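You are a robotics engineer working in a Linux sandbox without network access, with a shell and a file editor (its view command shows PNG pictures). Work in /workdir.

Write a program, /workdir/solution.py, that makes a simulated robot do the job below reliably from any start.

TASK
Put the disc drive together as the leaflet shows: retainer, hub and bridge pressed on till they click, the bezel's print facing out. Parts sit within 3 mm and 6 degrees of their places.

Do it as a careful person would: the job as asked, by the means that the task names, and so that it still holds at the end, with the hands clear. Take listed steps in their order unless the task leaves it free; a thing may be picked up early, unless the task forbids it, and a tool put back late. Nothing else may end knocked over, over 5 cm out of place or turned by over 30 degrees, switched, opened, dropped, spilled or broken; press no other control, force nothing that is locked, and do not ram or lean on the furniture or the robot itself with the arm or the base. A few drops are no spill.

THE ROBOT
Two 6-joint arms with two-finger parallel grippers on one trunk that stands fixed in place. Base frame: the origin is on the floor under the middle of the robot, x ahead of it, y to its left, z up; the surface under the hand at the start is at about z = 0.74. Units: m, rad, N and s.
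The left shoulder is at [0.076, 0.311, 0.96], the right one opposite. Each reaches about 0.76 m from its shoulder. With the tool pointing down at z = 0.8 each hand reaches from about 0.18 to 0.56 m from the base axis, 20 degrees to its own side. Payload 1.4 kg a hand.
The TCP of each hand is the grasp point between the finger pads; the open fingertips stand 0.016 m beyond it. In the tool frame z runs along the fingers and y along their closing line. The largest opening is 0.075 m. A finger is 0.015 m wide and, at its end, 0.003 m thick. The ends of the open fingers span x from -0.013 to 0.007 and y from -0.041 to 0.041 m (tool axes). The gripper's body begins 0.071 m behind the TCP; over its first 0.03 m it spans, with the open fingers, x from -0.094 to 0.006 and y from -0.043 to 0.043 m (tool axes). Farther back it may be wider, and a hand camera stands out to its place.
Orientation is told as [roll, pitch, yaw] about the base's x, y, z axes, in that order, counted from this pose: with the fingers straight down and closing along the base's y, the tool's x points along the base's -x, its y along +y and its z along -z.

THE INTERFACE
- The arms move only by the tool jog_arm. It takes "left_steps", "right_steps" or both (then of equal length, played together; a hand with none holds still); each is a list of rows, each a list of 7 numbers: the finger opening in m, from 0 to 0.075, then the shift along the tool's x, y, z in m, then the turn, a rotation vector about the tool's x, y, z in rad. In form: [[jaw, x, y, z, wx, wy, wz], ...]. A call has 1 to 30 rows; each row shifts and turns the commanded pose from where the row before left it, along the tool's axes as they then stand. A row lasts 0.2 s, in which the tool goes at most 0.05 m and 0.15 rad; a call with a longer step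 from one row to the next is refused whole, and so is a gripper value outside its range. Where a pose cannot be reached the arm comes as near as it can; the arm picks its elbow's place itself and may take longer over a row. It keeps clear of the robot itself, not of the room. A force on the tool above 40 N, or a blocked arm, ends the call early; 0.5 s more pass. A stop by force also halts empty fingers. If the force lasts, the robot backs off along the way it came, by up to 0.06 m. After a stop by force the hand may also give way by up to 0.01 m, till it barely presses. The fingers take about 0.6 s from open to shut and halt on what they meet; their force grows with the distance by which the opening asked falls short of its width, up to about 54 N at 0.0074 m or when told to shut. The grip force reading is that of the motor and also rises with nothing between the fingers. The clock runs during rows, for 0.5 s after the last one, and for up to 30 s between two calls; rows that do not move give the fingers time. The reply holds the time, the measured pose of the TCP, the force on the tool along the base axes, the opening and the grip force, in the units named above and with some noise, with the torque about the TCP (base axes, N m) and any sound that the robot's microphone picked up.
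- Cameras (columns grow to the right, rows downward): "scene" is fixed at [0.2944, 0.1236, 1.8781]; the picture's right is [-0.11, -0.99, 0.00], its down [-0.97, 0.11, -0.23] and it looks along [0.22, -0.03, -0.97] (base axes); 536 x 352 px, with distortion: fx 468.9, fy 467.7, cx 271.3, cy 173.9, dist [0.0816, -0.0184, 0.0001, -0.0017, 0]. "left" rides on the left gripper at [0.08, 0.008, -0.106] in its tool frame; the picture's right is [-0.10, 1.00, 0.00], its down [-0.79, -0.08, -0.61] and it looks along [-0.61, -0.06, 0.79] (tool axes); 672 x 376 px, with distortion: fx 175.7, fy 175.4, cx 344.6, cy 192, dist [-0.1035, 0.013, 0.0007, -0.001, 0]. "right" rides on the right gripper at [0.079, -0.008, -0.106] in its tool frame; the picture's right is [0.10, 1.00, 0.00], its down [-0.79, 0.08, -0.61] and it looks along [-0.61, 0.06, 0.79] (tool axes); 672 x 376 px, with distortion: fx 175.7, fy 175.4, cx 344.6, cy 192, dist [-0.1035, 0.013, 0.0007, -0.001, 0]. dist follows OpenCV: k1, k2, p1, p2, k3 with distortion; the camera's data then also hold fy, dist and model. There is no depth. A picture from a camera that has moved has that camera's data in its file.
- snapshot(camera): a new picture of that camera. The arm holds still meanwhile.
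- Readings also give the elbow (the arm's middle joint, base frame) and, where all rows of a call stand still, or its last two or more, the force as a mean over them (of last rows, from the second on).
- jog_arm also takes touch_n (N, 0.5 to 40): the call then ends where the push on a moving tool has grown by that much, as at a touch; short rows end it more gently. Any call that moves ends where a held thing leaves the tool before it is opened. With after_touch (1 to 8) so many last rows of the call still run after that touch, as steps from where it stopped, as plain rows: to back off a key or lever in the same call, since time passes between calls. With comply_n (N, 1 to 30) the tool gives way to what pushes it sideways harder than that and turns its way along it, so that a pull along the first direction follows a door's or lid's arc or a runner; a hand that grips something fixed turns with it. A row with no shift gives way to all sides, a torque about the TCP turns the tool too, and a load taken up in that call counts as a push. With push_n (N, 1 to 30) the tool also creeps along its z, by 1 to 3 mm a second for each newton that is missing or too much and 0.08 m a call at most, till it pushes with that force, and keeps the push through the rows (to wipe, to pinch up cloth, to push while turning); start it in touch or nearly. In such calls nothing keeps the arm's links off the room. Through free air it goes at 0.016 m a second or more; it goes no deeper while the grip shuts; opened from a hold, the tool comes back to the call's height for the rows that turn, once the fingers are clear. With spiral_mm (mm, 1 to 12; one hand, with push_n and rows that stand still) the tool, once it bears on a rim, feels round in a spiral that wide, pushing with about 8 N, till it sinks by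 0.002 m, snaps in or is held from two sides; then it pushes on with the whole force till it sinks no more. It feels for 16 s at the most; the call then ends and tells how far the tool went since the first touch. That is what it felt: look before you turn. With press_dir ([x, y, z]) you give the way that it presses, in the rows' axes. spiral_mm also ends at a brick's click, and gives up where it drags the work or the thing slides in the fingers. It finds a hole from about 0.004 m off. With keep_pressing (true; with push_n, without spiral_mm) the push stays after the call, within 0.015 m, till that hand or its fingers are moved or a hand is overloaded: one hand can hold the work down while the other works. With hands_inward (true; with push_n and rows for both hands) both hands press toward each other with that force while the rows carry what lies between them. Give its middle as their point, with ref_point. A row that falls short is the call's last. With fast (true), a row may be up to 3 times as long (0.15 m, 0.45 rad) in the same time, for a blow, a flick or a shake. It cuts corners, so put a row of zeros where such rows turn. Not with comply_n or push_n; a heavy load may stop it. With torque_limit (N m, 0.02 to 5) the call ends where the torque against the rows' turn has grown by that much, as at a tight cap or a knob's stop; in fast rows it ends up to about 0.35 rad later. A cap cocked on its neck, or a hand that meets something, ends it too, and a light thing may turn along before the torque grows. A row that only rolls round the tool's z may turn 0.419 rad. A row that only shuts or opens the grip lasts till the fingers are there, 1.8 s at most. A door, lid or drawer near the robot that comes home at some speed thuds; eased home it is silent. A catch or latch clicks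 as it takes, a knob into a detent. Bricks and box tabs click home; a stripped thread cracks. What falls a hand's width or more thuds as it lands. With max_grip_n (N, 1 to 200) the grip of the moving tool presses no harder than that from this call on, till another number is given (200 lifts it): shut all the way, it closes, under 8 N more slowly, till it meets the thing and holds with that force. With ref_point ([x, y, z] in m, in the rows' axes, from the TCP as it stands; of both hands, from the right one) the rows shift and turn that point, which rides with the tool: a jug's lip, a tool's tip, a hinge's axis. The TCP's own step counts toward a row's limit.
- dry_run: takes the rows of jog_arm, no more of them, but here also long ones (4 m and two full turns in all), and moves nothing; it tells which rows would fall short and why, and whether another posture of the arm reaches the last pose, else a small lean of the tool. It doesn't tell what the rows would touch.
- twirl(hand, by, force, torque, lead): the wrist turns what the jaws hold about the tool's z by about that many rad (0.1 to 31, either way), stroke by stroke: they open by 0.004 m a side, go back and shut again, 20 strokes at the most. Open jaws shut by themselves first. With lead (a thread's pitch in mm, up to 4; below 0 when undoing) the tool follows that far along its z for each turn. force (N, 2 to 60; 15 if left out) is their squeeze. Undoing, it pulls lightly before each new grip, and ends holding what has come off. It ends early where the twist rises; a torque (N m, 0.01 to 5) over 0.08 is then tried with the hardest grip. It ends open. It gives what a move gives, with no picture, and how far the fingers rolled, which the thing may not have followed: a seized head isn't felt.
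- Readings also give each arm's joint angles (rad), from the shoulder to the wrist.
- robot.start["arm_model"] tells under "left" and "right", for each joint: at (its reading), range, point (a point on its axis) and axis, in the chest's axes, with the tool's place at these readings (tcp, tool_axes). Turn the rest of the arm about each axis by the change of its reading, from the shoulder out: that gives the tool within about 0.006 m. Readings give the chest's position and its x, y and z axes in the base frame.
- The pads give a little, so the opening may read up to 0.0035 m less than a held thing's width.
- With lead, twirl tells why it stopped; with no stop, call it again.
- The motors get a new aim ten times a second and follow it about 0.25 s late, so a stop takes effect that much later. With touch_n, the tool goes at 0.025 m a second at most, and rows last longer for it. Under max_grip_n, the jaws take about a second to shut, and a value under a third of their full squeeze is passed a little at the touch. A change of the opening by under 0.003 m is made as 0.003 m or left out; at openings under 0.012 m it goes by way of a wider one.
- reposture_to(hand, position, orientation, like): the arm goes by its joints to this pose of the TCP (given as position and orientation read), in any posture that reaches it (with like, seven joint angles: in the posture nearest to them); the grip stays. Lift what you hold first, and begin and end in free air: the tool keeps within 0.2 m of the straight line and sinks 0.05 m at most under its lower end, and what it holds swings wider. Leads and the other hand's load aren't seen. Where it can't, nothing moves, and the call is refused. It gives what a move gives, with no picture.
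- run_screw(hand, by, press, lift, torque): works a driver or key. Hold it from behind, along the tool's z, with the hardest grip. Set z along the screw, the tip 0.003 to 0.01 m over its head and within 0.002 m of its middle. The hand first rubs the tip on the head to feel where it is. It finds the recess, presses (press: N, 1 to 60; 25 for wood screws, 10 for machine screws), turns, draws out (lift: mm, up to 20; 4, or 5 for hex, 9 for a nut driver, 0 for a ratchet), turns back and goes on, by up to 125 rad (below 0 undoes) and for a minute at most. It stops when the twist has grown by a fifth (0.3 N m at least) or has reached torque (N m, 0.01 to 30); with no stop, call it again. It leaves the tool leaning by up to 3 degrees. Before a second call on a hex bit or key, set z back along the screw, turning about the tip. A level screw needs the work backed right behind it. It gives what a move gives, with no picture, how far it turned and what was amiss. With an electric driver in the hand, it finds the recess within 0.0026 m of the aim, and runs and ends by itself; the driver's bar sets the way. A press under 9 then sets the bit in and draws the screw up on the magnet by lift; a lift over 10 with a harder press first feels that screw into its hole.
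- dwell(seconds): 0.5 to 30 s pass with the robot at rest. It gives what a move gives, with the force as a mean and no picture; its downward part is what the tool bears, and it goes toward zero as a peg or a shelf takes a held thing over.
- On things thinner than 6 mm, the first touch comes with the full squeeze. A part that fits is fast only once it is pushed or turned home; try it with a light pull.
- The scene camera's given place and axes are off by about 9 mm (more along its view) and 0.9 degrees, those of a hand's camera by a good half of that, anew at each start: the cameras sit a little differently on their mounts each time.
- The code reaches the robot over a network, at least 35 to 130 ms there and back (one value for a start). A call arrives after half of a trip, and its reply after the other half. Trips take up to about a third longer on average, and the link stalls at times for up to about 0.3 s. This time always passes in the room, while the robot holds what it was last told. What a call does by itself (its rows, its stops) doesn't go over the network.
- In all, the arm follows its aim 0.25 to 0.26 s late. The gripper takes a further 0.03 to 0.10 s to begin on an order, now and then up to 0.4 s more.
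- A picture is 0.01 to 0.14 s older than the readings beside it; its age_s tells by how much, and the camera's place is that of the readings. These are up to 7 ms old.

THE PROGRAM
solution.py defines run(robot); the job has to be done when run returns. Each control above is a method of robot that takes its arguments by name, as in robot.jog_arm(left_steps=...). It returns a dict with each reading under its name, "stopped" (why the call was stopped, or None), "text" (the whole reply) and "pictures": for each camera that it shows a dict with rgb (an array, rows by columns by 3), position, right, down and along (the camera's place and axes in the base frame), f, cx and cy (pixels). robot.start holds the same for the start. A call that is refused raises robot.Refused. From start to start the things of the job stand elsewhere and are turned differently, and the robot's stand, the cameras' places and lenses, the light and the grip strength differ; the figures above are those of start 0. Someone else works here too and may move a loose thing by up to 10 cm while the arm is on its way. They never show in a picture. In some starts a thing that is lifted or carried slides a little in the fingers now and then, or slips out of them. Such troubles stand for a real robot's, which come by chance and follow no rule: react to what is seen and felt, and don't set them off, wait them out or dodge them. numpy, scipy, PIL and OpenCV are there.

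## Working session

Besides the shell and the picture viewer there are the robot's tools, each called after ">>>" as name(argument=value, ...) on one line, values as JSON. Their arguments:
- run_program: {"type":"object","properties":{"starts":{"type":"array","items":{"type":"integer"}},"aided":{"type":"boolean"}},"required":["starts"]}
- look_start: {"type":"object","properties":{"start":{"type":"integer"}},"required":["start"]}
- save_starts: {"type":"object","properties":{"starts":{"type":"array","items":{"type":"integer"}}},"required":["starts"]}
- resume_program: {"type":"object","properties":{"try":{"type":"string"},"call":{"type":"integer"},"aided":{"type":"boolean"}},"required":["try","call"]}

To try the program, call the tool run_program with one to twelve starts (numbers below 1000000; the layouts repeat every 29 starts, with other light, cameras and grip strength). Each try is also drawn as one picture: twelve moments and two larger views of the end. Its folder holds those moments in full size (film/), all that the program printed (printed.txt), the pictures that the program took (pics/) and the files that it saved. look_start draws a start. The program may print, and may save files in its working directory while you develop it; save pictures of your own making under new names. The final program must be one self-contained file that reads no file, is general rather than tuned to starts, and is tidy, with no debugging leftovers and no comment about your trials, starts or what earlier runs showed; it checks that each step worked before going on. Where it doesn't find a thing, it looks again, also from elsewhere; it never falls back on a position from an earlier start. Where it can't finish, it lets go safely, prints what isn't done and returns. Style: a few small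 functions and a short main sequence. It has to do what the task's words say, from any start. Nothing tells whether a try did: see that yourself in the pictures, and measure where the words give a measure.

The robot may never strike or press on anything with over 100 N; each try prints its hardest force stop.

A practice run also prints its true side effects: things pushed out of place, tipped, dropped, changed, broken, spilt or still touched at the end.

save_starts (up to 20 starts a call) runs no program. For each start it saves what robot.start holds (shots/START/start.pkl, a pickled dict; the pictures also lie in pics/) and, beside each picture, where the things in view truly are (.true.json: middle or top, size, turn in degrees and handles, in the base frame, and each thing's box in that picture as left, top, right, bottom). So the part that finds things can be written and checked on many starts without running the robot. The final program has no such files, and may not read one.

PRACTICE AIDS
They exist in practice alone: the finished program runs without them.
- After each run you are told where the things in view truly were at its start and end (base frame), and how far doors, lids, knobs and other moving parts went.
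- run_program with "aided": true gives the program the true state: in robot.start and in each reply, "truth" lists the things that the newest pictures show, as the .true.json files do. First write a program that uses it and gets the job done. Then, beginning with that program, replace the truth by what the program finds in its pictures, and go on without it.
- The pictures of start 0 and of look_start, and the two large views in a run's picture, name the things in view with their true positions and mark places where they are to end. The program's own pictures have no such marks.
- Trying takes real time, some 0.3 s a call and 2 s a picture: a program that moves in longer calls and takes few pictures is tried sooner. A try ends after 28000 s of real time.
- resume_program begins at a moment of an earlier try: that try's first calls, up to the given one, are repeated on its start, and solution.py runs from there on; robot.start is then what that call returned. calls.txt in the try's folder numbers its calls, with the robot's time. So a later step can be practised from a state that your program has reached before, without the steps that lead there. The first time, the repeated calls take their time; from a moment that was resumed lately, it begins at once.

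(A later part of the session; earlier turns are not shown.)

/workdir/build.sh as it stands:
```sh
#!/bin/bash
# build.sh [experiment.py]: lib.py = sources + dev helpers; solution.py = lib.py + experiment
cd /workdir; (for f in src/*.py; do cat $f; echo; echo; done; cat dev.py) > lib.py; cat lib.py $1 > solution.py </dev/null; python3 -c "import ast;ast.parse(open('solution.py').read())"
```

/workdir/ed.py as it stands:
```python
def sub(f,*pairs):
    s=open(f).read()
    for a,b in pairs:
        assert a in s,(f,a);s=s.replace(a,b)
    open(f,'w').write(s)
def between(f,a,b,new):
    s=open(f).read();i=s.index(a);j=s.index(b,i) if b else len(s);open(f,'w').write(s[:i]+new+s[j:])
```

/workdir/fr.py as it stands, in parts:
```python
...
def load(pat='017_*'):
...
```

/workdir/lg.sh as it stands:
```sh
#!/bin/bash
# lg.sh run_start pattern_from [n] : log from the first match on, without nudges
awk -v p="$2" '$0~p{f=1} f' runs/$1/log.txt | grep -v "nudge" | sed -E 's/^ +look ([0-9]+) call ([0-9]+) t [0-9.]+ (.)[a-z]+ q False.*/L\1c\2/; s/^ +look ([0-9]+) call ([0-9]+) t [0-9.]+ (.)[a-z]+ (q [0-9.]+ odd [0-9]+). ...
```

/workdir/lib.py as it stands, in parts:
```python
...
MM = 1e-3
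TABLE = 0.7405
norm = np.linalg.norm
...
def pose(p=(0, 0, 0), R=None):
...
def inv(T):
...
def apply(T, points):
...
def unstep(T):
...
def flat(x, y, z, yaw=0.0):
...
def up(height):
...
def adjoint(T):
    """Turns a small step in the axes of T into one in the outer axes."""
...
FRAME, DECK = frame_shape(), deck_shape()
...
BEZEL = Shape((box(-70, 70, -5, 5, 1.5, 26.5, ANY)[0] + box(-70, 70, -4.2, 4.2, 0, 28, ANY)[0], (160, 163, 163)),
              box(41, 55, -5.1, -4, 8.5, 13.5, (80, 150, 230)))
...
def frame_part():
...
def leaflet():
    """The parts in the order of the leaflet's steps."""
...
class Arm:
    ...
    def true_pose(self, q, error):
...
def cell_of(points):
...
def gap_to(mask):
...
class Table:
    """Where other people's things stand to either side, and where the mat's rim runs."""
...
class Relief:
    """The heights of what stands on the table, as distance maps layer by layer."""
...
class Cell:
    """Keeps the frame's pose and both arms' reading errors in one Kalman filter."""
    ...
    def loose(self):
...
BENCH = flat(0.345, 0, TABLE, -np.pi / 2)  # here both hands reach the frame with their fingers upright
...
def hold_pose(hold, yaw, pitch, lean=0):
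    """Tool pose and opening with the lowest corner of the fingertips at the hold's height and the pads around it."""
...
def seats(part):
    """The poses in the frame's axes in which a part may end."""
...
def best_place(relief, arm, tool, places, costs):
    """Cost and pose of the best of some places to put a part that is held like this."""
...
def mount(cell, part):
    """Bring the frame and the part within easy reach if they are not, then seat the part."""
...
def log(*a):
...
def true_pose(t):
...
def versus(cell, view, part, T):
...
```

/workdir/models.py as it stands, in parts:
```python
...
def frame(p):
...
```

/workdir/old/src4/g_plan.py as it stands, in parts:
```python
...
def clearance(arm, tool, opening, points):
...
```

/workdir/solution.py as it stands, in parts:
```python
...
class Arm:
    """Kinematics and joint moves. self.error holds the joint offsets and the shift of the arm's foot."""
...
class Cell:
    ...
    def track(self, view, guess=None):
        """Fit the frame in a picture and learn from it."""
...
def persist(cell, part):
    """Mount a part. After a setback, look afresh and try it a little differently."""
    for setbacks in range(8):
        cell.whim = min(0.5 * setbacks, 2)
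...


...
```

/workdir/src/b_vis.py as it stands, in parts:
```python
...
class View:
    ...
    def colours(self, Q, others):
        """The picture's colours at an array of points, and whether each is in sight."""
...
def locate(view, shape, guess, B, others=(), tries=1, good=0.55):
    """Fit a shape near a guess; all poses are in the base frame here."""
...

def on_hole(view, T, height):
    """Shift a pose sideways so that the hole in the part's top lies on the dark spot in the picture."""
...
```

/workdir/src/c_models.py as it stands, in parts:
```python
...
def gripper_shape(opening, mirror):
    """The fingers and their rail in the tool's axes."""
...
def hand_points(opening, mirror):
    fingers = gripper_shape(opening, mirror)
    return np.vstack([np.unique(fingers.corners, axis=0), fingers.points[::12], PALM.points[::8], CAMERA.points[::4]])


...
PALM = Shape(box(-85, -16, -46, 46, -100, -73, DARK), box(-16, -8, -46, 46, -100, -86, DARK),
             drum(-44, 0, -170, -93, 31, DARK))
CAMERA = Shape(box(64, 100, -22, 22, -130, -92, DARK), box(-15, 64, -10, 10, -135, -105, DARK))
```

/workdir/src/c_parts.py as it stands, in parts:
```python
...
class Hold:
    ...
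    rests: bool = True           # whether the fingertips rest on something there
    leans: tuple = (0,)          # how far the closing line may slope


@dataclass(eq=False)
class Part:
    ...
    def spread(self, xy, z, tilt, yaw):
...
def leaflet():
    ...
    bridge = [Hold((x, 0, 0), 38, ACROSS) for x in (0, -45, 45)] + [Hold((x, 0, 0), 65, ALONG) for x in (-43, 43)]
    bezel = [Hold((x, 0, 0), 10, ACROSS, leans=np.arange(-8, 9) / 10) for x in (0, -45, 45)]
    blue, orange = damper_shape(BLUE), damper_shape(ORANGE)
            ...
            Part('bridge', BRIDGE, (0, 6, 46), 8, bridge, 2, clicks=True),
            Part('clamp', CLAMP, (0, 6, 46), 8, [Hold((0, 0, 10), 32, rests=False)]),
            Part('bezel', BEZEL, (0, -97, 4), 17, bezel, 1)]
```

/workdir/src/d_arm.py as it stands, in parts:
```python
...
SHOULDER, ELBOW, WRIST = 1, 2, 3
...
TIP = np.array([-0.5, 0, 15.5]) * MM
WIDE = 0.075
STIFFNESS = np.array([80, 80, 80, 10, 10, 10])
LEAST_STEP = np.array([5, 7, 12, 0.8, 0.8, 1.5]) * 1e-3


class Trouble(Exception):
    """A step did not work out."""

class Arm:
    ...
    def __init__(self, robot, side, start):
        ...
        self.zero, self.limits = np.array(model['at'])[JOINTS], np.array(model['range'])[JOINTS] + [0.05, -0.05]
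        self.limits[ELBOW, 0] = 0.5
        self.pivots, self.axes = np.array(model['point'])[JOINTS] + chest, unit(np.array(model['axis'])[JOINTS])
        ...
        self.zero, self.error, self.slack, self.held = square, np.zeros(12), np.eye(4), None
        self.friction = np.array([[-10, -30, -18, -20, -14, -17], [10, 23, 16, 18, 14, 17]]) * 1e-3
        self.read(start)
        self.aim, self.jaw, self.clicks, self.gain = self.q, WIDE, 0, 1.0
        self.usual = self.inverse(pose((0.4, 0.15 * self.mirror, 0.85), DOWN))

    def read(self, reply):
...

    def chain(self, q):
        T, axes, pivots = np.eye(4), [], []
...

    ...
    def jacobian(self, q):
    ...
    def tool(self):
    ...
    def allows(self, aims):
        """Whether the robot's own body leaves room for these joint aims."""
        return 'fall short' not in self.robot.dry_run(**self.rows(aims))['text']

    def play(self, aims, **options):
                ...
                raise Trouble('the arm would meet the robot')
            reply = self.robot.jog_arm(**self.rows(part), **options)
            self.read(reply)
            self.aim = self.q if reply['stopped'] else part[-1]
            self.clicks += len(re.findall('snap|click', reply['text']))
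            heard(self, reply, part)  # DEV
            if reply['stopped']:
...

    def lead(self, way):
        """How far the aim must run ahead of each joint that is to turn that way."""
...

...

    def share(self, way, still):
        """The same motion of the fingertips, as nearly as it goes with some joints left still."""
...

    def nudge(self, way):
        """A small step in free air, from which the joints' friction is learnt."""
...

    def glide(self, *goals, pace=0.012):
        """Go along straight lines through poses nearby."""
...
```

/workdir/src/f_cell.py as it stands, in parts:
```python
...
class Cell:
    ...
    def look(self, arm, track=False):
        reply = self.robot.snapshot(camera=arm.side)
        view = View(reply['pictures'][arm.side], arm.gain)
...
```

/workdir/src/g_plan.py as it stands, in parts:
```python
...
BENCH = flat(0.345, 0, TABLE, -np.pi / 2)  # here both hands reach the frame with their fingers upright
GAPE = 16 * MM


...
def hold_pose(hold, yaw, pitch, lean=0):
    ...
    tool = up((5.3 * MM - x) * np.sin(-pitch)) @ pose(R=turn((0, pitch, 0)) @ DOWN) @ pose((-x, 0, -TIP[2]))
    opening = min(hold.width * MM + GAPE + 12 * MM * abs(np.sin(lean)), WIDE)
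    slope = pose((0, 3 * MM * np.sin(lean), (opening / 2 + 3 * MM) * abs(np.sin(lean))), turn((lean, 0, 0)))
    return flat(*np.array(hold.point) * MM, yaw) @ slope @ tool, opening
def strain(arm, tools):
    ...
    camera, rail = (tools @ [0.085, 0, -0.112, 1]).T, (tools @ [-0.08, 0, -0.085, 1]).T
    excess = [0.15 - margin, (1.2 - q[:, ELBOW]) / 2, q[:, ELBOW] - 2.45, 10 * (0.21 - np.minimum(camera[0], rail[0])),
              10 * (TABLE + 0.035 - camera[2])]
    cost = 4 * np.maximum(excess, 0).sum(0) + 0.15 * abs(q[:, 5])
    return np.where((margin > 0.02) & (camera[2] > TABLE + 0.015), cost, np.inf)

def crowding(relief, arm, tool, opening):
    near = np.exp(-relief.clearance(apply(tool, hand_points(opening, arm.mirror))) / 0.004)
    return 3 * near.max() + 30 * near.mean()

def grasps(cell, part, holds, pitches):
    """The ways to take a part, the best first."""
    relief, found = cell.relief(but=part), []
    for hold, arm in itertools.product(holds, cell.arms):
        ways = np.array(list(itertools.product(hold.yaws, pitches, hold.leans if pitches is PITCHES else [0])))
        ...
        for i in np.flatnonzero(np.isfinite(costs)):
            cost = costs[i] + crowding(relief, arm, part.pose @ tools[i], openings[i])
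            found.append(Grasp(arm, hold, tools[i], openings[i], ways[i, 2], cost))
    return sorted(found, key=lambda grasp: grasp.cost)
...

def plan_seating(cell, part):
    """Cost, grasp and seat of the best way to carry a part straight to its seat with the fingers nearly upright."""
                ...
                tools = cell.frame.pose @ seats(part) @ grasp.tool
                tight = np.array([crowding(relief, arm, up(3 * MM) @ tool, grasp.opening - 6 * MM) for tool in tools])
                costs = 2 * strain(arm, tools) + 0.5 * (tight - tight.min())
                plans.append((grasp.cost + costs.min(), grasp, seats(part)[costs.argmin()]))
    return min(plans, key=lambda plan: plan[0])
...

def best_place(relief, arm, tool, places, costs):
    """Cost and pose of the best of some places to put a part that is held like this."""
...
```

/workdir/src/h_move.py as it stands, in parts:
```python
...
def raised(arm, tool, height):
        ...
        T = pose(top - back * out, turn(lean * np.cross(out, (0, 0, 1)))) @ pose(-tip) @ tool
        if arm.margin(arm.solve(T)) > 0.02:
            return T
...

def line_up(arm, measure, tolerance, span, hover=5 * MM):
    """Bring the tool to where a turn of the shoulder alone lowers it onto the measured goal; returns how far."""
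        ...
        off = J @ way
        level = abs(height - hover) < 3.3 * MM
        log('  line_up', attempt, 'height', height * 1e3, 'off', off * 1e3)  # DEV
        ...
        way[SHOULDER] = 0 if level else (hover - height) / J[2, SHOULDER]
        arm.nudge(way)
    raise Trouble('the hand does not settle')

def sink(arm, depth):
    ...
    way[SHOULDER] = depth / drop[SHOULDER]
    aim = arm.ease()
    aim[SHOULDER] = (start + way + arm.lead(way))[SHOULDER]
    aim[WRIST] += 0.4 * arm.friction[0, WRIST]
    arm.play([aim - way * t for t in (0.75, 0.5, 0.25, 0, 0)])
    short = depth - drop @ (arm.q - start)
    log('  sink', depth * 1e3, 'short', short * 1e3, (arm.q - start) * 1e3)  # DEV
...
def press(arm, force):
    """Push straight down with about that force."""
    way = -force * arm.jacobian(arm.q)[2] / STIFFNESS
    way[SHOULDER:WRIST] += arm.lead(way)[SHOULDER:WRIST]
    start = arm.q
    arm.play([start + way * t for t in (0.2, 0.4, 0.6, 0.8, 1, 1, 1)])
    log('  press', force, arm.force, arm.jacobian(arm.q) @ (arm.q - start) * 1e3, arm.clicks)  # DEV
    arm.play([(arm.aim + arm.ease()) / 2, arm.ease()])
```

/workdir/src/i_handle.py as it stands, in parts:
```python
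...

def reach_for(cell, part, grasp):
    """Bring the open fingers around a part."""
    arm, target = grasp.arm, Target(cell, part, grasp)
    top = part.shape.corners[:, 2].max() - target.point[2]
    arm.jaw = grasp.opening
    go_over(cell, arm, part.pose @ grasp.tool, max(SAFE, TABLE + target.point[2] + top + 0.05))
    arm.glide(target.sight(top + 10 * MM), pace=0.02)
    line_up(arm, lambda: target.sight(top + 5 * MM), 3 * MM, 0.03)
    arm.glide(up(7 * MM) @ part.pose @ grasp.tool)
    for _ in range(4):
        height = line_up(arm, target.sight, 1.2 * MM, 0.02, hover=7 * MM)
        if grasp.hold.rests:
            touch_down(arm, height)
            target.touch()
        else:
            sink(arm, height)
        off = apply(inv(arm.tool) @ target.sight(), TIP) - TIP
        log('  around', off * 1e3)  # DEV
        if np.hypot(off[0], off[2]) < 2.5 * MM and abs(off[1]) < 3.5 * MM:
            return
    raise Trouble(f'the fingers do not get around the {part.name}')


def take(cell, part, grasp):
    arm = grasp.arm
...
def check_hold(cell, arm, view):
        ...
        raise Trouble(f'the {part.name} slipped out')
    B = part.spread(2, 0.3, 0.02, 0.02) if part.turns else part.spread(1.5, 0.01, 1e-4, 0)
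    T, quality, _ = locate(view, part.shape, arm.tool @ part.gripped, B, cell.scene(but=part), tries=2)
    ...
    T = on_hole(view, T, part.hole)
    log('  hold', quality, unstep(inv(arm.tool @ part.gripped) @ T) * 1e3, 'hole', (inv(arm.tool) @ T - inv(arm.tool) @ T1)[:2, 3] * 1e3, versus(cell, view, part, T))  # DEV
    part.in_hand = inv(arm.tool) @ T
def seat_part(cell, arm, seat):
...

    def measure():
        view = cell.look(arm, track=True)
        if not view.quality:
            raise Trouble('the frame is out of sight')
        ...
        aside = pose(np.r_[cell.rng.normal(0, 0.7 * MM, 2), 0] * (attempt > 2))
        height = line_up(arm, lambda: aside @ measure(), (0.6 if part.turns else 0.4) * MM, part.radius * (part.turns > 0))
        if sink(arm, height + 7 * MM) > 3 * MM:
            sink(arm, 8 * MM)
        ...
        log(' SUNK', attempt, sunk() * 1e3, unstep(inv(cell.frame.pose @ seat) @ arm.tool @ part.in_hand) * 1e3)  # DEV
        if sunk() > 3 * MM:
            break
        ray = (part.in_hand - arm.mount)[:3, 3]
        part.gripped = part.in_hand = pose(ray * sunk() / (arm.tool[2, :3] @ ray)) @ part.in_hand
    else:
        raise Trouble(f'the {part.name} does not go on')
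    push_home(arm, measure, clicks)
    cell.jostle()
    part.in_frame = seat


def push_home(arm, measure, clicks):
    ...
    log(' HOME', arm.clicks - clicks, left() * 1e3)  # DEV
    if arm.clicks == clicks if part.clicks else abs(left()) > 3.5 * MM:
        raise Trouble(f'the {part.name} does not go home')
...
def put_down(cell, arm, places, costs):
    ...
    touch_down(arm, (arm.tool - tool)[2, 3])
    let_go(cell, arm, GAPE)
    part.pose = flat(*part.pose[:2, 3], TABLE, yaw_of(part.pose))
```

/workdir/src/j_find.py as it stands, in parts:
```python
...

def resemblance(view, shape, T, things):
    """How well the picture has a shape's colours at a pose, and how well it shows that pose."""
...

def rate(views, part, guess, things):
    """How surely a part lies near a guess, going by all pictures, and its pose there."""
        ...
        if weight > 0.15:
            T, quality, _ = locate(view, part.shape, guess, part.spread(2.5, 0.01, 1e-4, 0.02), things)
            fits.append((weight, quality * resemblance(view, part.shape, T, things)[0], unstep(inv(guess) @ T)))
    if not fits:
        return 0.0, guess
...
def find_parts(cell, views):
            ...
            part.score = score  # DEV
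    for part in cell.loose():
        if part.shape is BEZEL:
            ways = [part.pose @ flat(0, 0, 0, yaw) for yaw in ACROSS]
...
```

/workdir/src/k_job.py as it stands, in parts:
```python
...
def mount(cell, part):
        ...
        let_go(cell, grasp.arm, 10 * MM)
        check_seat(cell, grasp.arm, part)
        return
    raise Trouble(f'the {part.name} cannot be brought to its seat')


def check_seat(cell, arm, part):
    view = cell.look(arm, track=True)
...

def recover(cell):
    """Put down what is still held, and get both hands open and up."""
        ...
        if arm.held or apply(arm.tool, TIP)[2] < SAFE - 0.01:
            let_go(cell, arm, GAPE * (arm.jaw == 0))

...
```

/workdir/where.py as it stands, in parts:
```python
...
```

```bash
cd /workdir && cp -r src old/src5 && cat > t.py <<'E'
from ed import *
f='src/d_arm.py'
sub(f,("""LEAST_STEP = np.array([5, 7, 12, 0.8, 0.8, 1.5]) * 1e-3
""","""LEAST_STEP = np.array([5, 7, 12, 0.8, 0.8, 1.5]) * 1e-3
# Why joints rest off their aim: friction, friction for each metre of lever, the same two for sag, an offset of the tool
DRAG = np.array([[10, 11, 16, 17, 15, 15], [0, 42, 13, 23, 0, 0], [0, 4, 0, -4, 0, 0], [0, -20, 0, 0, 0, 0], [0] * 6]) * 1e-3
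DRAG_DOUBT, DRAG_DRIFT = np.repeat([[2, 0, 4, 0, 2], [0.3, 0, 0.4, 0, 0.2]], 6, axis=1) * 1e-3
"""),
("""        self.friction = np.array([[-10, -30, -18, -20, -14, -17], [10, 23, 16, 18, 14, 17]]) * 1e-3
        self.read(start)
        self.aim, self.jaw, self.clicks, self.gain = self.q, WIDE, 0, 1.0
""","""        self.drag, self.drag_cov = DRAG.ravel(), np.diag(DRAG_DOUBT ** 2)
        self.read(start)
        self.aim, self.jaw, self.clicks, self.gain = self.q, WIDE, 0, 1.0
"""),
("""        return 'fall short' not in self.robot.dry_run(**self.rows(aims))['text']
""","""        return 'fall short' not in self.listen(self.robot.dry_run(**self.rows(aims)))['text']
"""),
("""    def chain(self, q):""","""    def listen(self, reply):
        self.clicks += len(re.findall('snap\\\\b|click', reply['text']))
        if re.findall('heard', reply['text']): log('  HEARD', reply['text'][:30].split(), traceback.extract_stack()[-2].name)  # DEV
        return reply

    def chain(self, q):"""),
("""            reply = self.robot.jog_arm(**self.rows(part), **options)
""","""            reply = self.listen(self.robot.jog_arm(**self.rows(part), **options))
"""),
("""            self.clicks += len(re.findall('snap|click', reply['text']))
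""",""),
("self.limits[ELBOW, 0] = 0.5","self.limits[ELBOW, 0] = 0.45"))
between(f,"    def lead(self, way):","    def share(",'''    def drag_terms(self, q, signs):
        J = self.jacobian(q)
        return np.hstack([np.diag(v * k) for v in (signs, np.ones(6)) for k in (1, -J[2])] + [np.linalg.inv(J)])

    def aim_for(self, q, signs):
        """The aim that brings the joints to q when they turn in these directions; with zeros, they are unstrained."""
        return q + self.drag_terms(q, np.array(signs)) @ self.drag

    def learn_drag(self, aim, signs):
        H = self.drag_terms(self.q, signs)[signs != 0]
        miss = (aim - self.q)[signs != 0] - H @ self.drag
        S = H @ self.drag_cov @ H.T + (H[:, 24:27] @ H[:, 24:27].T * 0.6 + 7 * np.eye(len(H))) * 1e-6
        K = self.drag_cov @ H.T @ np.linalg.inv(S * max(1, miss @ np.linalg.solve(S, miss) / (2 * len(H) + 1)))
        self.drag = self.drag + K @ miss
        self.drag_cov = self.drag_cov - K @ H @ self.drag_cov + np.diag(DRAG_DRIFT ** 2)

    def follow(self, path):
        """Go along joint positions in free air. The last row takes the strain off, so that nothing creeps on."""
        ways = np.diff([self.q, *path], axis=0).round(6)
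        aims = [self.aim_for(q, np.sign(way)) for q, way in zip(path, ways)]
        self.play(np.where(ways.any(0), aims + aims[-1:] * 2 + [self.aim_for(path[-1], np.zeros(6))], self.ease()))
        self.learn_drag(aims[-1], np.sign(ways[-1]) * (ways[-1] * np.sign(ways.sum(0)) > LEAST_STEP / 4))
        log('   moved', len(path), ways.sum(0) * 1e3, 'left', (path[-1] - self.q) * 1e3, self.jacobian(self.q)[:3] @ (path[-1] - self.q) * 1e3)  # DEV

    def ease(self):
        """The present aim, less any strain."""
        slack = self.aim_for(self.q, np.zeros(6))
        return np.where(abs(self.aim - slack) < 0.008, self.aim, slack)

''')
between(f,"    def nudge(self, way):","    def glide(","")
sub('src/f_cell.py',("reply = self.robot.snapshot(camera=arm.side)","reply = arm.listen(self.robot.snapshot(camera=arm.side))"))
f='src/h_move.py'
sub(f,("level = abs(height - hover) < 3.3 * MM","level = abs(height - hover) < max(3 * MM, -J[2, SHOULDER] * LEAST_STEP[SHOULDER])"),
("        arm.nudge(way)\n","        arm.follow([arm.q + way * (abs(way) >= LEAST_STEP)])\n"),
("if arm.margin(arm.solve(T)) > 0.02:","if arm.margin(arm.solve(T)) > 0.04:"),
("def line_up(arm, measure, tolerance, span, hover=5 * MM):","def line_up(arm, measure, tolerance, span, hover=0.0):"),
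("""    aim = arm.ease()
    aim[SHOULDER] = (start + way + arm.lead(way))[SHOULDER]
    aim[WRIST] += 0.4 * arm.friction[0, WRIST]
    arm.play([aim - way * t for t in (0.75, 0.5, 0.25, 0, 0)])
""","""    signs = [0, 1, 0, -0.4, 0, 0]
    aim = np.where(signs, arm.aim_for(start + way, signs), arm.ease())
    arm.play([aim - way * t for t in (0.75, 0.5, 0.25, 0, 0)])
"""),
("""    way = -force * arm.jacobian(arm.q)[2] / STIFFNESS
    way[SHOULDER:WRIST] += arm.lead(way)[SHOULDER:WRIST]
    start = arm.q
    arm.play([start + way * t for t in (0.2, 0.4, 0.6, 0.8, 1, 1, 1)])
""","""    way = -force * arm.jacobian(arm.q)[2] / STIFFNESS
    aim = arm.aim_for(arm.q + way, np.sign(way) * [0, 1, 1, 0, 0, 0])
    start = arm.q  # DEV
    with contextlib.suppress(Trouble):
        arm.play([*np.linspace(arm.ease(), aim, 6)[1:], aim, aim])
"""))
f='src/c_parts.py'
sub('src/c_models.py',("""    fingers = gripper_shape(opening, mirror)
    return np.vstack([np.unique(fingers.corners, axis=0), fingers.points[::12], PALM.points[::8], CAMERA.points[::4]])
""","""    \"\"\"Points that have to stay in free air: on the hand and on its camera's line of sight.\"\"\"
    fingers, sight = gripper_shape(opening, mirror), np.linspace((14, 0, -4), (75, 0, -95), 12) * MM
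    ends = fingers.points[fingers.points[:, 2] > -0.04]
    return np.vstack([np.unique(fingers.corners, axis=0), ends[::3], fingers.points[::25], PALM.points[::12],
                      CAMERA.points[::6], sight])
"""))
sub(f,("Hold((0, 0, 10), 32, rests=False)","Hold((0, 0, 9), 32, rests=False)"),
("""    leans: tuple = (0,)          # how far the closing line may slope
""","""    leans: tuple = (0,)          # how far the closing line may slope
    gape: float = 16             # how much wider the fingers open (mm)
"""),("leans=np.arange(-8, 9) / 10)","leans=np.arange(-8, 9) / 10, gape=30)"))
f='src/g_plan.py'
sub(f,("GAPE = 16 * MM\n",""),
("opening = min(hold.width * MM + GAPE + 12 * MM * abs(np.sin(lean)), WIDE)","opening = min((hold.width + hold.gape) * MM, WIDE)"),
("3 * MM * np.sin(lean)","2 * MM * np.sin(lean)"),
("""    excess = [0.15 - margin, (1.2 - q[:, ELBOW]) / 2, q[:, ELBOW] - 2.45, 10 * (0.21 - np.minimum(camera[0], rail[0])),
              10 * (TABLE + 0.035 - camera[2])]
""","""    excess = [0.15 - margin, (1.2 - q[:, ELBOW]) / 2, 6 * (0.75 - q[:, ELBOW]), q[:, ELBOW] - 2.45,
              10 * (0.21 - np.minimum(camera[0], rail[0])), 10 * (TABLE + 0.035 - camera[2])]
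"""),
("""def crowding(relief, arm, tool, opening):
    near = np.exp(-relief.clearance(apply(tool, hand_points(opening, arm.mirror))) / 0.004)
""","""def crowding(relief, arm, tool, opening, floor=0):
    \"\"\"How near the hand comes to things, leaving out what is well below some floor.\"\"\"
    points = np.maximum(apply(tool, hand_points(opening, arm.mirror)), (-1, -1, floor))
    near = np.exp(-relief.clearance(points) / 0.004)
"""),
("""    relief, found = cell.relief(but=part), []
    for hold, arm""","""    relief, rim, found = cell.relief(but=part), gap_to(cell.table.rim), []
    for hold, arm"""),
("""            cost = costs[i] + crowding(relief, arm, part.pose @ tools[i], openings[i])
""","""            tool = part.pose @ tools[i]
            tips = apply(tool, TIP + np.outer((-0.5, 0.5), (0, openings[i], 0)))
            cost = costs[i] + crowding(relief, arm, tool, openings[i]) + 0.3 * np.exp(-rim[cell_of(tips)] / 0.006).sum()
"""),
("""                tight = np.array([crowding(relief, arm, up(3 * MM) @ tool, grasp.opening - 6 * MM) for tool in tools])
                costs = 2 * strain(arm, tools) + 0.5 * (tight - tight.min())
""","""                floor, opening = apply(tools[0], TIP)[2] + 12 * MM, (grasp.hold.width + 10) * MM
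                tight = np.array([crowding(relief, arm, tool, opening, floor) for tool in tools])
                costs = 2 * strain(arm, tools) + 1.5 * (tight - tight.min())
"""))
f='src/i_handle.py'
between(f,"def reach_for(","def take(",'''def reach_for(cell, part, grasp):
    """Bring the open fingers around a part."""
    arm, target = grasp.arm, Target(cell, part, grasp)
    clear = part.shape.corners[:, 2].max() - target.point[2] + 10 * MM
    arm.jaw = grasp.opening
    go_over(cell, arm, part.pose @ grasp.tool, max(SAFE, apply(part.pose, target.point)[2] + clear + 0.04))
    arm.glide(target.sight(clear), pace=0.02)
    line_up(arm, lambda: target.sight(clear), 3 * MM, 0.03)
    arm.glide(part.pose @ grasp.tool @ up(-8 * MM))
    if not grasp.hold.rests:
        line_up(arm, target.sight, 1.5 * MM, 0.02)
        return
    for attempt in range(4):
        touch_down(arm, line_up(arm, target.sight, 1.2 * MM, 0.02, hover=7 * MM))
        target.touch()
        off = apply(inv(arm.tool) @ target.sight(), TIP) - TIP
        log('  around', off * 1e3)  # DEV
        if norm(off * [1, 0.6, 1]) < (2.7 + 0.7 * attempt + 2 * bool(part.turns)) * MM:
            return
    raise Trouble(f'the fingers do not get around the {part.name}')


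''')
between(f,"    B = part.spread(2, 0.3","    T1 = T",'''    snug = part.spread(2, 0.3, 0.02, 0.02) if part.turns else part.spread(1.5, 0.01, 1e-4, 0)
    slid = adjoint(inv(part.gripped)) @ np.diag([1.5 * MM, 0.5 * MM, 6 * MM, 0.01, 0.1 if part.turns else 0.01, 0.01])
    (T, score), (elsewhere, rival) = (examine(view, part.shape, arm.tool @ part.gripped, B, cell.scene(but=part), 2)
                                      for B in (snug, slid))
    if rival > 1.4 * score + 0.03:
        log('  SLID', score, rival, unstep(inv(arm.tool @ part.gripped) @ elsewhere) * 1e3)  # DEV
        T, part.gripped = elsewhere, inv(arm.tool) @ elsewhere
''')
sub(f,("log('  hold', quality,","log('  hold', score,"),
("""        height = line_up(arm, lambda: aside @ measure(), (0.6 if part.turns else 0.4) * MM, part.radius * (part.turns > 0))
""","""        tolerance, span = (0.6 * MM, part.radius) if part.turns else (0.4 * MM, 0)
        height = line_up(arm, lambda: aside @ measure(), tolerance, span, hover=5 * MM)
"""),
("""        if sunk() > 3 * MM:
            break
        ray = (part.in_hand - arm.mount)[:3, 3]
        part.gripped = part.in_hand = pose(ray * sunk() / (arm.tool[2, :3] @ ray)) @ part.in_hand
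    else:
        raise Trouble(f'the {part.name} does not go on')
    push_home(arm, measure, clicks)
    cell.jostle()
    part.in_frame = seat
""","""        if sunk() > 3 * MM:
            return push_home(arm, measure, clicks)
        ray = (part.in_hand - arm.mount)[:3, 3]
        amended = pose(ray * sunk() / (arm.tool[2, :3] @ ray)) @ part.in_hand
        if sunk() < -4.5 * MM or abs(amended[2, 3] - felt) > 7 * MM:
            break
        part.gripped = part.in_hand = amended
    raise Trouble(f'the {part.name} does not go on')
"""),
("""    measure()
    arm.glide(entry(7 * MM))
""","""    arm.glide(up(7 * MM) @ measure())
    felt = part.in_hand[2, 3]
"""),
("    if arm.clicks == clicks if part.clicks else abs(left()) > 3.5 * MM:","    if arm.clicks == clicks and abs(left()) > (3.5 if part.holds[0].rests else 5.5) * MM:"),
("    let_go(cell, arm, GAPE)\n","    let_go(cell, arm, 16 * MM)\n"))
sub('src/k_job.py',("GAPE * (arm.jaw == 0)","16 * MM * (arm.jaw == 0)"),
("""        check_seat(cell, grasp.arm, part)
        return
""","""        return check_seat(cell, grasp.arm, part, seat)
"""))
between('src/k_job.py',"def check_seat(","def recover(",'''def check_seat(cell, arm, part, seat):
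    """A part counts as mounted once it is seen on its seat with the hand off."""
    cell.jostle()
    view = cell.look(arm, track=True)
    goal = cell.frame.pose @ seat
    T, score = examine(view, part.shape, goal, part.spread(1.5, 0.5, 0.02, 0.02), cell.scene(but=part))
    log('DONE', part.name, view.quality, score, unstep(inv(goal) @ T) * 1e3, versus(cell, view, part, goal))  # DEV
    if score < 0.08 or norm((T - goal)[:3, 3]) > (3.5 if view.quality else 7) * MM:
        raise Trouble(f'the {part.name} is not on its seat')
    part.in_frame = seat


''')
# resemblance moves to the vision module
s=open('src/j_find.py').read();i=s.index('def resemblance(');j=s.index('def rate(');res=s[i:j];open('src/j_find.py','w').write(s[:i]+s[j:])
sub('src/b_vis.py',("def on_hole(",res+'''def examine(view, shape, guess, B, others, tries=1):
    """Fit a shape near a guess, and score the fit by its edges and its colours."""
    T, quality, _ = locate(view, shape, guess, B, others, tries)
    return T, quality * resemblance(view, shape, T, others)[0]


def on_hole('''))
sub('src/j_find.py',("""            T, quality, _ = locate(view, part.shape, guess, part.spread(2.5, 0.01, 1e-4, 0.02), things)
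            fits.append((weight, quality * resemblance(view, part.shape, T, things)[0], unstep(inv(guess) @ T)))
""","""            T, score = examine(view, part.shape, guess, part.spread(2.5, 0.01, 1e-4, 0.02), things)
            fits.append((weight, score, unstep(inv(guess) @ T)))
"""))
E
python3 t.py; grep -n "hand_points" src/*.py | head -3; sed -i 's/grep -v "nudge"/grep -v "nudge\\|moved"/' lg.sh; ./build.sh; python3 -c "
import pickle
L=pickle.load(open('layouts.pkl','rb'));print(type(L),len(L));print(L[0] if not isinstance(L,dict) else list(L.items())[0])" | cut -c1-900; cat lay.py | head -30
```

```text
src/c_models.py:81:def hand_points(opening, mirror):
src/g_plan.py:39:    points = np.maximum(apply(tool, hand_points(opening, arm.mirror)), (-1, -1, floor))
src/g_plan.py:113:    hand = apply(part.pose @ grasp.tool, hand_points(grasp.opening, grasp.arm.mirror))
<class 'dict'> 29
(0, [{'name': 'drive frame', 'centre': [0.634, -0.019, 0.768], 'size': [0.15, 0.214, 0.054], 'yaw': -89.0, 'tilt': 0, 'foot_top_z': [0.741, 0.795], 'box': [437, 218, 502, 266]}, {'name': 'orange damper', 'centre': [0.448, -0.024, 0.747], 'size': [0.014, 0.014, 0.011], 'yaw': -49.0, 'tilt': 11, 'foot_top_z': [0.739, 0.754]}, {'name': 'orange damper', 'centre': [0.47, 0.12, 0.747], 'size': [0.014, 0.014, 0.011], 'yaw': 56.0, 'tilt': 0, 'foot_top_z': [0.741, 0.752]}, {'name': 'blue damper', 'centre': [0.501, 0.201, 0.747], 'size': [0.014, 0.014, 0.011], 'yaw': -97.0, 'tilt': 0, 'foot_top_z': [0.741, 0.752]}, {'name': 'blue damper', 'centre': [0.553, 0.112, 0.747], 'size': [0.014, 0.014, 0.011], 'yaw': -164.0, 'tilt': 0, 'foot_top_z': [0.741, 0.752]}, {'name': 'white gear', 'centre': [0.628, -0.211, 0.748], 'size': [0.033, 0.032, 0.014], 'yaw': 176.0, 'tilt': 0, 'foot_top_z': [0.741, 0.755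]}
from lib import *
from plot import grid
L=pickle.load(open('layouts.pkl','rb'))
ims=[]
for s in range(29):
    im=np.full((250,400,3),255,np.uint8)
    f=lambda P:np.int32(np.c_[200-P[:,1]*300,290-P[:,0]*330])
    for t in L[s]:
        T=true_pose(t);a,b,h=np.array(t['size'])/2
        P=apply(T,[(-a,-b,0),(a,-b,0),(a,b,0),(-a,b,0)])
        cv2.polylines(im,[f(P)],True,(0,0,0),1,cv2.LINE_AA)
        cv2.putText(im,t['name'].split()[-1][:3],tuple(f(T[None,:3,3])[0].tolist()),0,.3,(0,0,200))
    cv2.polylines(im,[f(apply(BENCH,[(-.075,-.107,0),(.075,-.107,0),(.075,.107,0),(-.075,.107,0)]))],True,(0,180,0),1)
    cv2.putText(im,str(s),(5,15),0,.5,(200,0,0));cv2.rectangle(im,(0,0),(399,249),(180,)*3)
    ims.append(im)
grid(ims,5)
for t in L[4]:print(t)
```

```bash
cd /workdir && cat > plan_test.py <<'E'
from rp import *
import lib,sys
out=[];lib.log=lambda *a:out.append(a)
c=Cell(None,pickle.load(open('shots/26/start.pkl','rb')));L=pickle.load(open('layouts.pkl','rb'))
class V:quality=1
c.look=lambda *a,**k:V
def gap(c,arm,tool,opening,but):
    g=gripper_shape(opening,arm.mirror);P=np.r_[g.skin,g.points];P=apply(tool,P[P[:,2]<.009]);d=1
    for sh,T in c.scene(but=but):
        Q=apply(inv(T),P)
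        for pl,*_ in sh.solids:d=min(d,(Q@pl[:,:3].T+pl[:,3]).max(1).min())
    return d*1e3
def take(c,p,g):
    o=out[-1];g.arm.held=p;p.in_hand=inv(g.tool);P=p.pose;g.arm.held=None;d=gap(c,g.arm,P@g.tool,g.opening,p)
    if o[0]=='SHIFT':line.append(f"{p.name[:3]}{'' if g.hold is p.holds[0] else p.holds.index(g.hold)}"+(f"({g.arm.side[0]}{o[5]:.2f}"+(f" l{g.lean:.1f}" if g.lean else '')+f" e{o[12]:.2f} c{g.cost:.1f}+{o[10]:.1f})" if g.cost+o[10]>2.5 else ''))
    elif o[2]>2:line.append(f'{p.name}!{o[2]:.1f}')
    if d<4:line.append(f'[{p.name[:3]} GAP {d:.0f}]')
    take.p=p
def put(c,a,places,costs):p=take.p;p.pose=best_place(c.relief(p),a,inv(p.in_hand),places,costs)[1]
def seat(c,a,s):
    p=take.p;d=gap(c,a,c.frame.pose@s@inv(p.in_hand),(p.holds[0].width+9)*MM,p);p.in_frame=s
    if d<5:line.append(f'[{p.name[:3]} SEATGAP {d:.0f}]')
lib.take,lib.put_down,lib.seat_part,lib.let_go,lib.check_seat=take,put,seat,lambda *a:0,lambda *a:0
for s in map(int,sys.argv[1:]):
    c.frame,c.parts=frame_part(),leaflet();line=[];t0=time.time();c.table=Table()
    rest=list(L[s])
    for p in [c.frame]+c.parts:
        t=next(t for t in rest if t['name'].endswith(p.name));rest.remove(t);p.pose=flat(*t['centre'][:2],TABLE,np.radians(t['yaw']))
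    if s<12:_,c.table.taken,c.table.rim=pickle.load(open(f'v/found{s}.pkl','rb'))
    else:
        y=np.mean([f([p.pose[1,3] for p in c.parts]) for f in (min,max)])
        cv2.rectangle(c.table.rim,*[tuple(int(v) for v in cell_of(np.array(a))[::-1]) for a in ((.39,y-.37),(.76,y+.37))],1,1)
        for t in rest:
            if t['size'][2]>.02:a,b,h=np.array(t['size'])/2;cv2.fillConvexPoly(c.table.taken,np.c_[cell_of(apply(true_pose(t),[(-a,-b,0),(a,-b,0),(a,b,0),(-a,b,0)]))[::-1]],1)
    for p in c.parts:
        try:mount(c,p)
        except Trouble as e:line.append(str(e).upper())
    print(s,f'{time.time()-t0:.0f}s',*line,flush=True)
E
export OMP_NUM_THREADS=1; (timeout 560 python3 plan_test.py $(seq 0 14) > v/p1.txt 2>&1 & timeout 560 python3 plan_test.py $(seq 15 28) > v/p2.txt 2>&1; wait); cat v/p1.txt v/p2.txt
```

```text
0 27s ora gre fra blu ora orange damper!2.7 [ora SEATGAP 2] ora whi dec(l0.80 e1.08 c1.5+2.3) cla bez(r0.79 l-0.6 e1.19 c2.2+0.6)
1 22s ora cla fra ora orange damper!2.7 [ora SEATGAP 3] bez(r0.40 l0.4 e0.97 c2.6+0.5) gre(r0.80 e0.79 c5.8+0.4) dec bri4 [bez SEATGAP 3]
2 18s hub fra1 ora gre ret dec1(l0.75 e1.21 c1.6+1.7) cla
3 18s whi dec1(l0.65 e1.56 c1.6+3.6) fra3 blu ora orange damper!2.7 [ora SEATGAP 3] yel(r0.80 e0.87 c2.7+0.8) bez [bez SEATGAP 3]
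4 21s ora whi yel fra blu(l0.65 e0.79 c1.9+1.0) ora ora orange damper!2.7 [ora SEATGAP 3] dec1 bri4 bez2(r0.75 l-0.3 e1.14 c2.6+0.5) [bez SEATGAP 3]
5 22s ora gre cla bez fra blu(l0.75 e2.31 c1.9+2.0) ora orange damper!2.7 [ora SEATGAP 3] whi dec1 bri
6 20s whi fra ora ora orange damper!2.7 [ora SEATGAP 3] ret dec bri bez(r0.80 l0.8 e0.92 c3.2+0.3) [bez SEATGAP 3]
7 16s blu yel cla fra dec1 bez
8 14s yel hub bri4(r0.00 e1.76 c0.8+2.4) bri4 fra bez(r0.63 l0.6 e1.26 c2.4+0.8) ret(r0.90 e0.83 c2.9+1.0) [bez SEATGAP 3]
9 11s whi bez fra dec1 bri4
10 17s whi gre dec fra blu(l0.75 e1.00 c1.8+0.8) ora ora orange damper!2.7 [ora SEATGAP 3] bri3 bez [bez SEATGAP 3]
11 18s ora whi gre fra ora orange damper!2.7 [ora SEATGAP 3] dec1 bri3 cla(r0.85 e0.88 c2.5+0.1) bez [bez SEATGAP 3]
12 15s ora ret fra1 blu ora(r0.90 e0.80 c2.9+0.9) gre dec1(l0.65 e1.05 c1.8+0.8) bri4(r0.75 e1.01 c2.0+0.8)
13 11s ora bri fra1 whi dec1 bez
14 11s ora gre fra ora orange damper!2.7 [ora SEATGAP 3] dec1(l0.80 e1.15 c1.8+0.8) bez(r0.82 l-0.6 e1.20 c2.2+0.4) [bez SEATGAP 3]
15 27s blu whi yel ret bri fra ora orange damper!2.7 [ora SEATGAP 3] dec cla bez [bez SEATGAP 3]
16 24s ora whi cla fra blu(l0.75 e1.01 c2.2+0.5) ora orange damper!2.7 [ora SEATGAP 3] dec bri4 bez [bez SEATGAP 3]
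Traceback (most recent call last):
  File "/workdir/plan_test.py", line 28, in <module>
    t=next(t for t in rest if t['name'].endswith(p.name));rest.remove(t);p.pose=flat(*t['centre'][:2],TABLE,np.radians(t['yaw']))
StopIteration
```

```bash
cd /workdir && cat > t.py <<'E'
import sys;sys.argv=sys.argv[:1]
from plan_test import *
c.frame.pose=BENCH
for k in (0,2,3):
  p=c.parts[k];relief=c.relief(p)
  for arm in c.arms:
    tool=hold_pose(p.holds[0],0,0)[0];tools=BENCH@seats(p)@tool;floor=apply(tools[0],TIP)[2]+.012;st=strain(arm,tools);q=arm.solve(tools)
    print(p.seat,arm.side,*[f"{q[i,5]:.1f}:{2*st[i]:.1f}/{crowding(relief,arm,tools[i],.024,floor):.1f}/{gap(c,arm,tools[i],.023,p):.0f}" for i in np.argsort(q[:,5]) if np.isfinite(st[i])])
E
python3 t.py
```

```text
(-40, 80, 4) left -1.9:1.0/0.8/7 -1.6:0.5/1.2/6 -1.4:0.4/1.8/5 -1.1:0.3/1.9/4 -0.9:0.3/2.0/5 -0.6:0.4/3.0/1 -0.4:0.5/3.7/-1 -0.2:0.5/3.7/-1 0.1:0.5/3.7/-1 0.3:0.5/3.0/0 0.6:0.4/2.1/3 0.8:0.2/2.1/2 1.1:0.3/3.7/0 1.3:0.4/3.8/-0 1.6:0.5/3.8/0 1.8:0.6/3.0/2
(-40, 80, 4) right -1.8:1.0/1.2/4 -1.5:1.3/1.6/4 -1.3:1.7/2.0/4 -1.0:3.8/2.0/4 0.9:6.1/2.0/2 1.2:1.9/3.6/0 1.5:1.4/3.6/-0 1.7:1.0/3.6/0 2.0:1.7/2.9/2
(-40, -10, 4) left -1.8:0.5/1.5/4 -1.5:0.4/1.8/7 -1.2:0.4/3.4/7 -1.0:0.3/3.4/7 -0.7:0.2/1.7/7 -0.5:0.1/0.8/7 -0.3:0.1/1.9/3 -0.0:0.0/3.8/-0 0.2:0.1/3.9/-3 0.4:0.1/3.3/-2 0.7:0.2/4.2/-3 0.9:0.3/4.8/-6 1.2:0.4/4.9/-6 1.4:0.4/4.5/-6 1.7:0.5/4.1/-2 2.0:1.4/4.1/-6
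(-40, -10, 4) right -1.9:0.9/4.0/-2 -1.6:0.5/3.2/-2 -1.4:0.4/4.1/-5 -1.1:0.3/4.6/-6 -0.9:0.3/4.7/-6 -0.6:0.2/4.5/-6 -0.4:0.1/4.2/-6 -0.1:0.1/4.2/-2 0.1:0.1/4.6/-6 0.3:0.1/4.9/-6 0.6:0.2/4.8/-6 0.8:0.2/4.2/-3 1.1:0.3/3.3/-1 1.3:0.4/4.0/-2 1.6:0.5/3.9/-1 1.8:0.6/2.3/3
(40, -10, 4) left -1.9:0.9/4.0/-2 -1.6:0.5/3.3/-2 -1.4:0.4/4.1/-5 -1.1:0.3/4.5/-6 -0.9:0.3/4.6/-6 -0.6:0.2/4.4/-6 -0.4:0.1/4.2/-6 -0.1:0.1/4.1/-2 0.1:0.1/4.6/-6 0.3:0.1/4.9/-6 0.6:0.2/4.8/-6 0.8:0.2/4.3/-3 1.1:0.3/3.3/-2 1.3:0.4/4.0/-2 1.6:0.5/3.9/-1 1.8:0.6/2.3/3
(40, -10, 4) right -1.8:0.5/1.5/4 -1.5:0.4/1.8/7 -1.2:0.4/3.5/7 -1.0:0.3/3.4/7 -0.7:0.2/1.7/7 -0.5:0.1/0.8/7 -0.3:0.1/1.9/3 -0.0:0.0/3.8/-0 0.2:0.1/4.0/-3 0.4:0.1/3.3/-2 0.7:0.2/4.3/-3 0.9:0.3/4.8/-6 1.2:0.4/5.0/-6 1.4:0.4/4.6/-6 1.7:0.5/4.2/-2 2.0:1.4/4.2/-6
```

```bash
cd /workdir && cat > t.py <<'E'
from ed import *
f='src/g_plan.py'
between(f,"def plan_seating(","def best_place(",'''def seating_costs(relief, frame, part, arm, tool):
    """How awkward each seat is for a hand that holds the part like this."""
    tools = frame @ seats(part) @ tool
    floor, opening = apply(tools[0], TIP)[2] + 12 * MM, (part.holds[0].width + 10) * MM
    tight = np.array([crowding(relief, arm, tool, opening, floor) for tool in tools])
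    return 2 * strain(arm, tools) + 2 * (tight - tight.min())


def plan_seating(cell, part):
    """Cost, grasp and seat of the best way to carry a part straight to its seat with the fingers nearly upright."""
    relief, plans = cell.relief(but=part), [(np.inf, None, None)]
    for pitch in PITCHES[:5]:
        found = grasps(cell, part, part.holds[:1], [pitch])
        for arm in cell.arms:
            for grasp in [g for g in found if g.arm is arm][:2 if part.turns else 1]:
                costs = seating_costs(relief, cell.frame.pose, part, arm, grasp.tool)
                plans.append((grasp.cost + costs.min(), grasp, seats(part)[costs.argmin()]))
    return min(plans, key=lambda plan: plan[0])


def free_places(cell, part):
    """Poses on the table with room around them, and how unhandy each is for seating the part later."""
    draws = cell.rng.uniform([0.26, -0.4, -np.pi], [0.55, 0.4, np.pi], (6000, 3))
    places, relief = np.array([flat(x, y, TABLE, yaw) for x, y, yaw in draws]), Relief([*cell.scene(), (FRAME, BENCH)])
    room = np.minimum(cell.table.room(), relief.gaps[..., 0])
    room = np.array([room[cell_of(apply(place, part.shape.skin[:300]))].min() for place in places])
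    places, room, handy = places[room > 0.008], room[room > 0.008], np.inf
    for arm, yaw in itertools.product(cell.arms, part.holds[0].yaws[::1 if part.turns else 4]):
        tool = hold_pose(part.holds[0], yaw, 0)[0]
        handy = np.minimum(handy, strain(arm, places @ tool) + seating_costs(relief, BENCH, part, arm, tool).min())
    return places, np.minimum(handy, 4 + 10 * abs(places[:, 1, 3])) + 8 * np.exp(-room / 0.01)


''')
sub('src/j_find.py',("""    for part in cell.loose():
        if part.shape is BEZEL:""","""    for left, right in itertools.combinations(cell.loose(), 2):
        if left.name == right.name and left.pose[1, 3] < right.pose[1, 3]:
            left.pose, right.pose = right.pose, left.pose
    for part in cell.loose():
        if part.shape is BEZEL:"""))
sub('plan_test.py',("t=next(t for t in rest if t['name'].endswith(p.name));","t=max((t for t in rest if t['name'].endswith(p.name)),key=lambda t:t['centre'][1],default=None)\n        if not t:line.append('no-'+p.name);continue\n        "),
("for p in c.parts]) for f","for p in c.loose()]) for f"),("    for p in c.parts:\n        try","    for p in c.loose():\n        try"),("if d<5:","if d<(2.5 if p.name=='bezel' else 5):"))
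E
python3 t.py; ./build.sh; export OMP_NUM_THREADS=1; (timeout 560 python3 plan_test.py $(seq 0 14) > v/p1.txt 2>&1 & timeout 560 python3 plan_test.py $(seq 15 28) > v/p2.txt 2>&1; wait); cat v/p1.txt v/p2.txt
```

```text
0 13s ora gre fra blu whi dec(l0.75 e0.97 c1.6+2.7) cla bez(r0.79 l-0.6 e1.19 c2.2+0.6)
1 12s ora cla fra bez(r0.50 l0.5 e1.19 c2.5+0.8) gre(r0.80 e0.76 c3.6+2.3) dec bri4
2 12s hub fra1 ora gre ret dec1(l0.75 e1.21 c1.6+1.7) cla
3 12s whi dec1(l0.50 e1.57 c1.4+1.8) fra3 blu(r0.20 e1.03 c1.3+1.4) ora yel(r0.80 e0.87 c2.7+0.8) bez
4 14s ora whi yel fra blu(l0.65 e0.80 c2.0+2.5) ora dec1 bri4 bez2(r0.71 l-0.3 e1.03 c2.8+0.5)
5 16s ora gre cla bez fra blu(l0.75 e1.97 c2.2+1.7) blu whi dec1 bri(r0.75 e1.15 c1.7+0.9)
6 13s whi fra ora ora ret dec bri bez(r0.80 l0.8 e0.92 c3.2+0.3)
7 11s blu yel cla fra dec1 bez
8 13s yel hub bri(r0.00 e1.73 c0.0+2.9) bri(r0.15 e2.45 c0.5+3.2) bri fra bez(r0.63 l0.6 e1.26 c2.4+0.9) ret(r0.90 e0.83 c2.9+4.6)
9 10s whi bez fra blu dec1 bri4
10 14s whi gre dec fra blu(l0.70 e0.87 c1.9+1.3) ora ora bri3 bez(r0.76 l-0.5 e1.14 c2.1+0.4)
11 12s ora whi gre fra dec1 bri3 cla(r0.85 e0.88 c2.5+0.1) bez
12 13s ora ret fra1 blu ora(r0.90 e0.80 c2.9+1.1) gre dec1 bri4(r0.75 e1.01 c2.0+0.9)
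13 11s ora bri fra1 whi dec1(l0.65 e1.19 c1.5+1.0) bez
14 10s ora gre fra dec1(l0.80 e1.15 c1.8+0.8) bez(r0.82 l-0.6 e1.20 c2.2+0.4)
15 16s blu whi yel ret bri fra ora dec cla bez
16 15s ora whi cla fra blu(l0.70 e0.88 c2.0+1.2) blu dec bri4 bez
17 8s no-retainer blu hub fra bez(r0.87 l-0.4 e0.88 c2.5+0.6)
18 14s ora ora hub fra blu(l0.60 e1.23 c0.9+1.9) whi dec bri4 bez
19 14s ora whi gre fra blu ret dec bri4 bez
20 11s blu fra1 ora ret(r0.85 e0.78 c4.4+0.6) dec bez(r0.80 l-0.8 e0.96 c3.4+0.3)
21 13s blu ora ret fra yel hub bez
22 10s no-retainer gre fra ora dec1(l0.75 e1.19 c1.7+0.9) bri3(r0.75 e1.10 c1.8+0.7) bez
23 15s blu whi yel ret fra ora dec1 hub bri4 bez2(r0.82 l0.2 e1.08 c2.1+0.4)
24 10s blu whi fra [ora SEATGAP 4] dec cla bez
25 13s ret hub fra ora(l0.85 e0.80 c2.5+0.7) ora dec bri4 bez(r0.84 l-0.8 e1.06 c3.0+0.3)
26 10s no-orange damper blu hub fra dec1 bri3 bez(r0.68 l-0.6 e1.16 c2.2+0.3)
27 14s blu ora ora yel fra ret hub bez
28 10s gre fra blu ora dec1(l0.75 e1.15 c1.7+1.0)
```

```bash
cd /workdir && ./build.sh && sed -i 's/for setbacks in range(8)/for setbacks in range(4)/' solution.py
```

```text
(no output)
```

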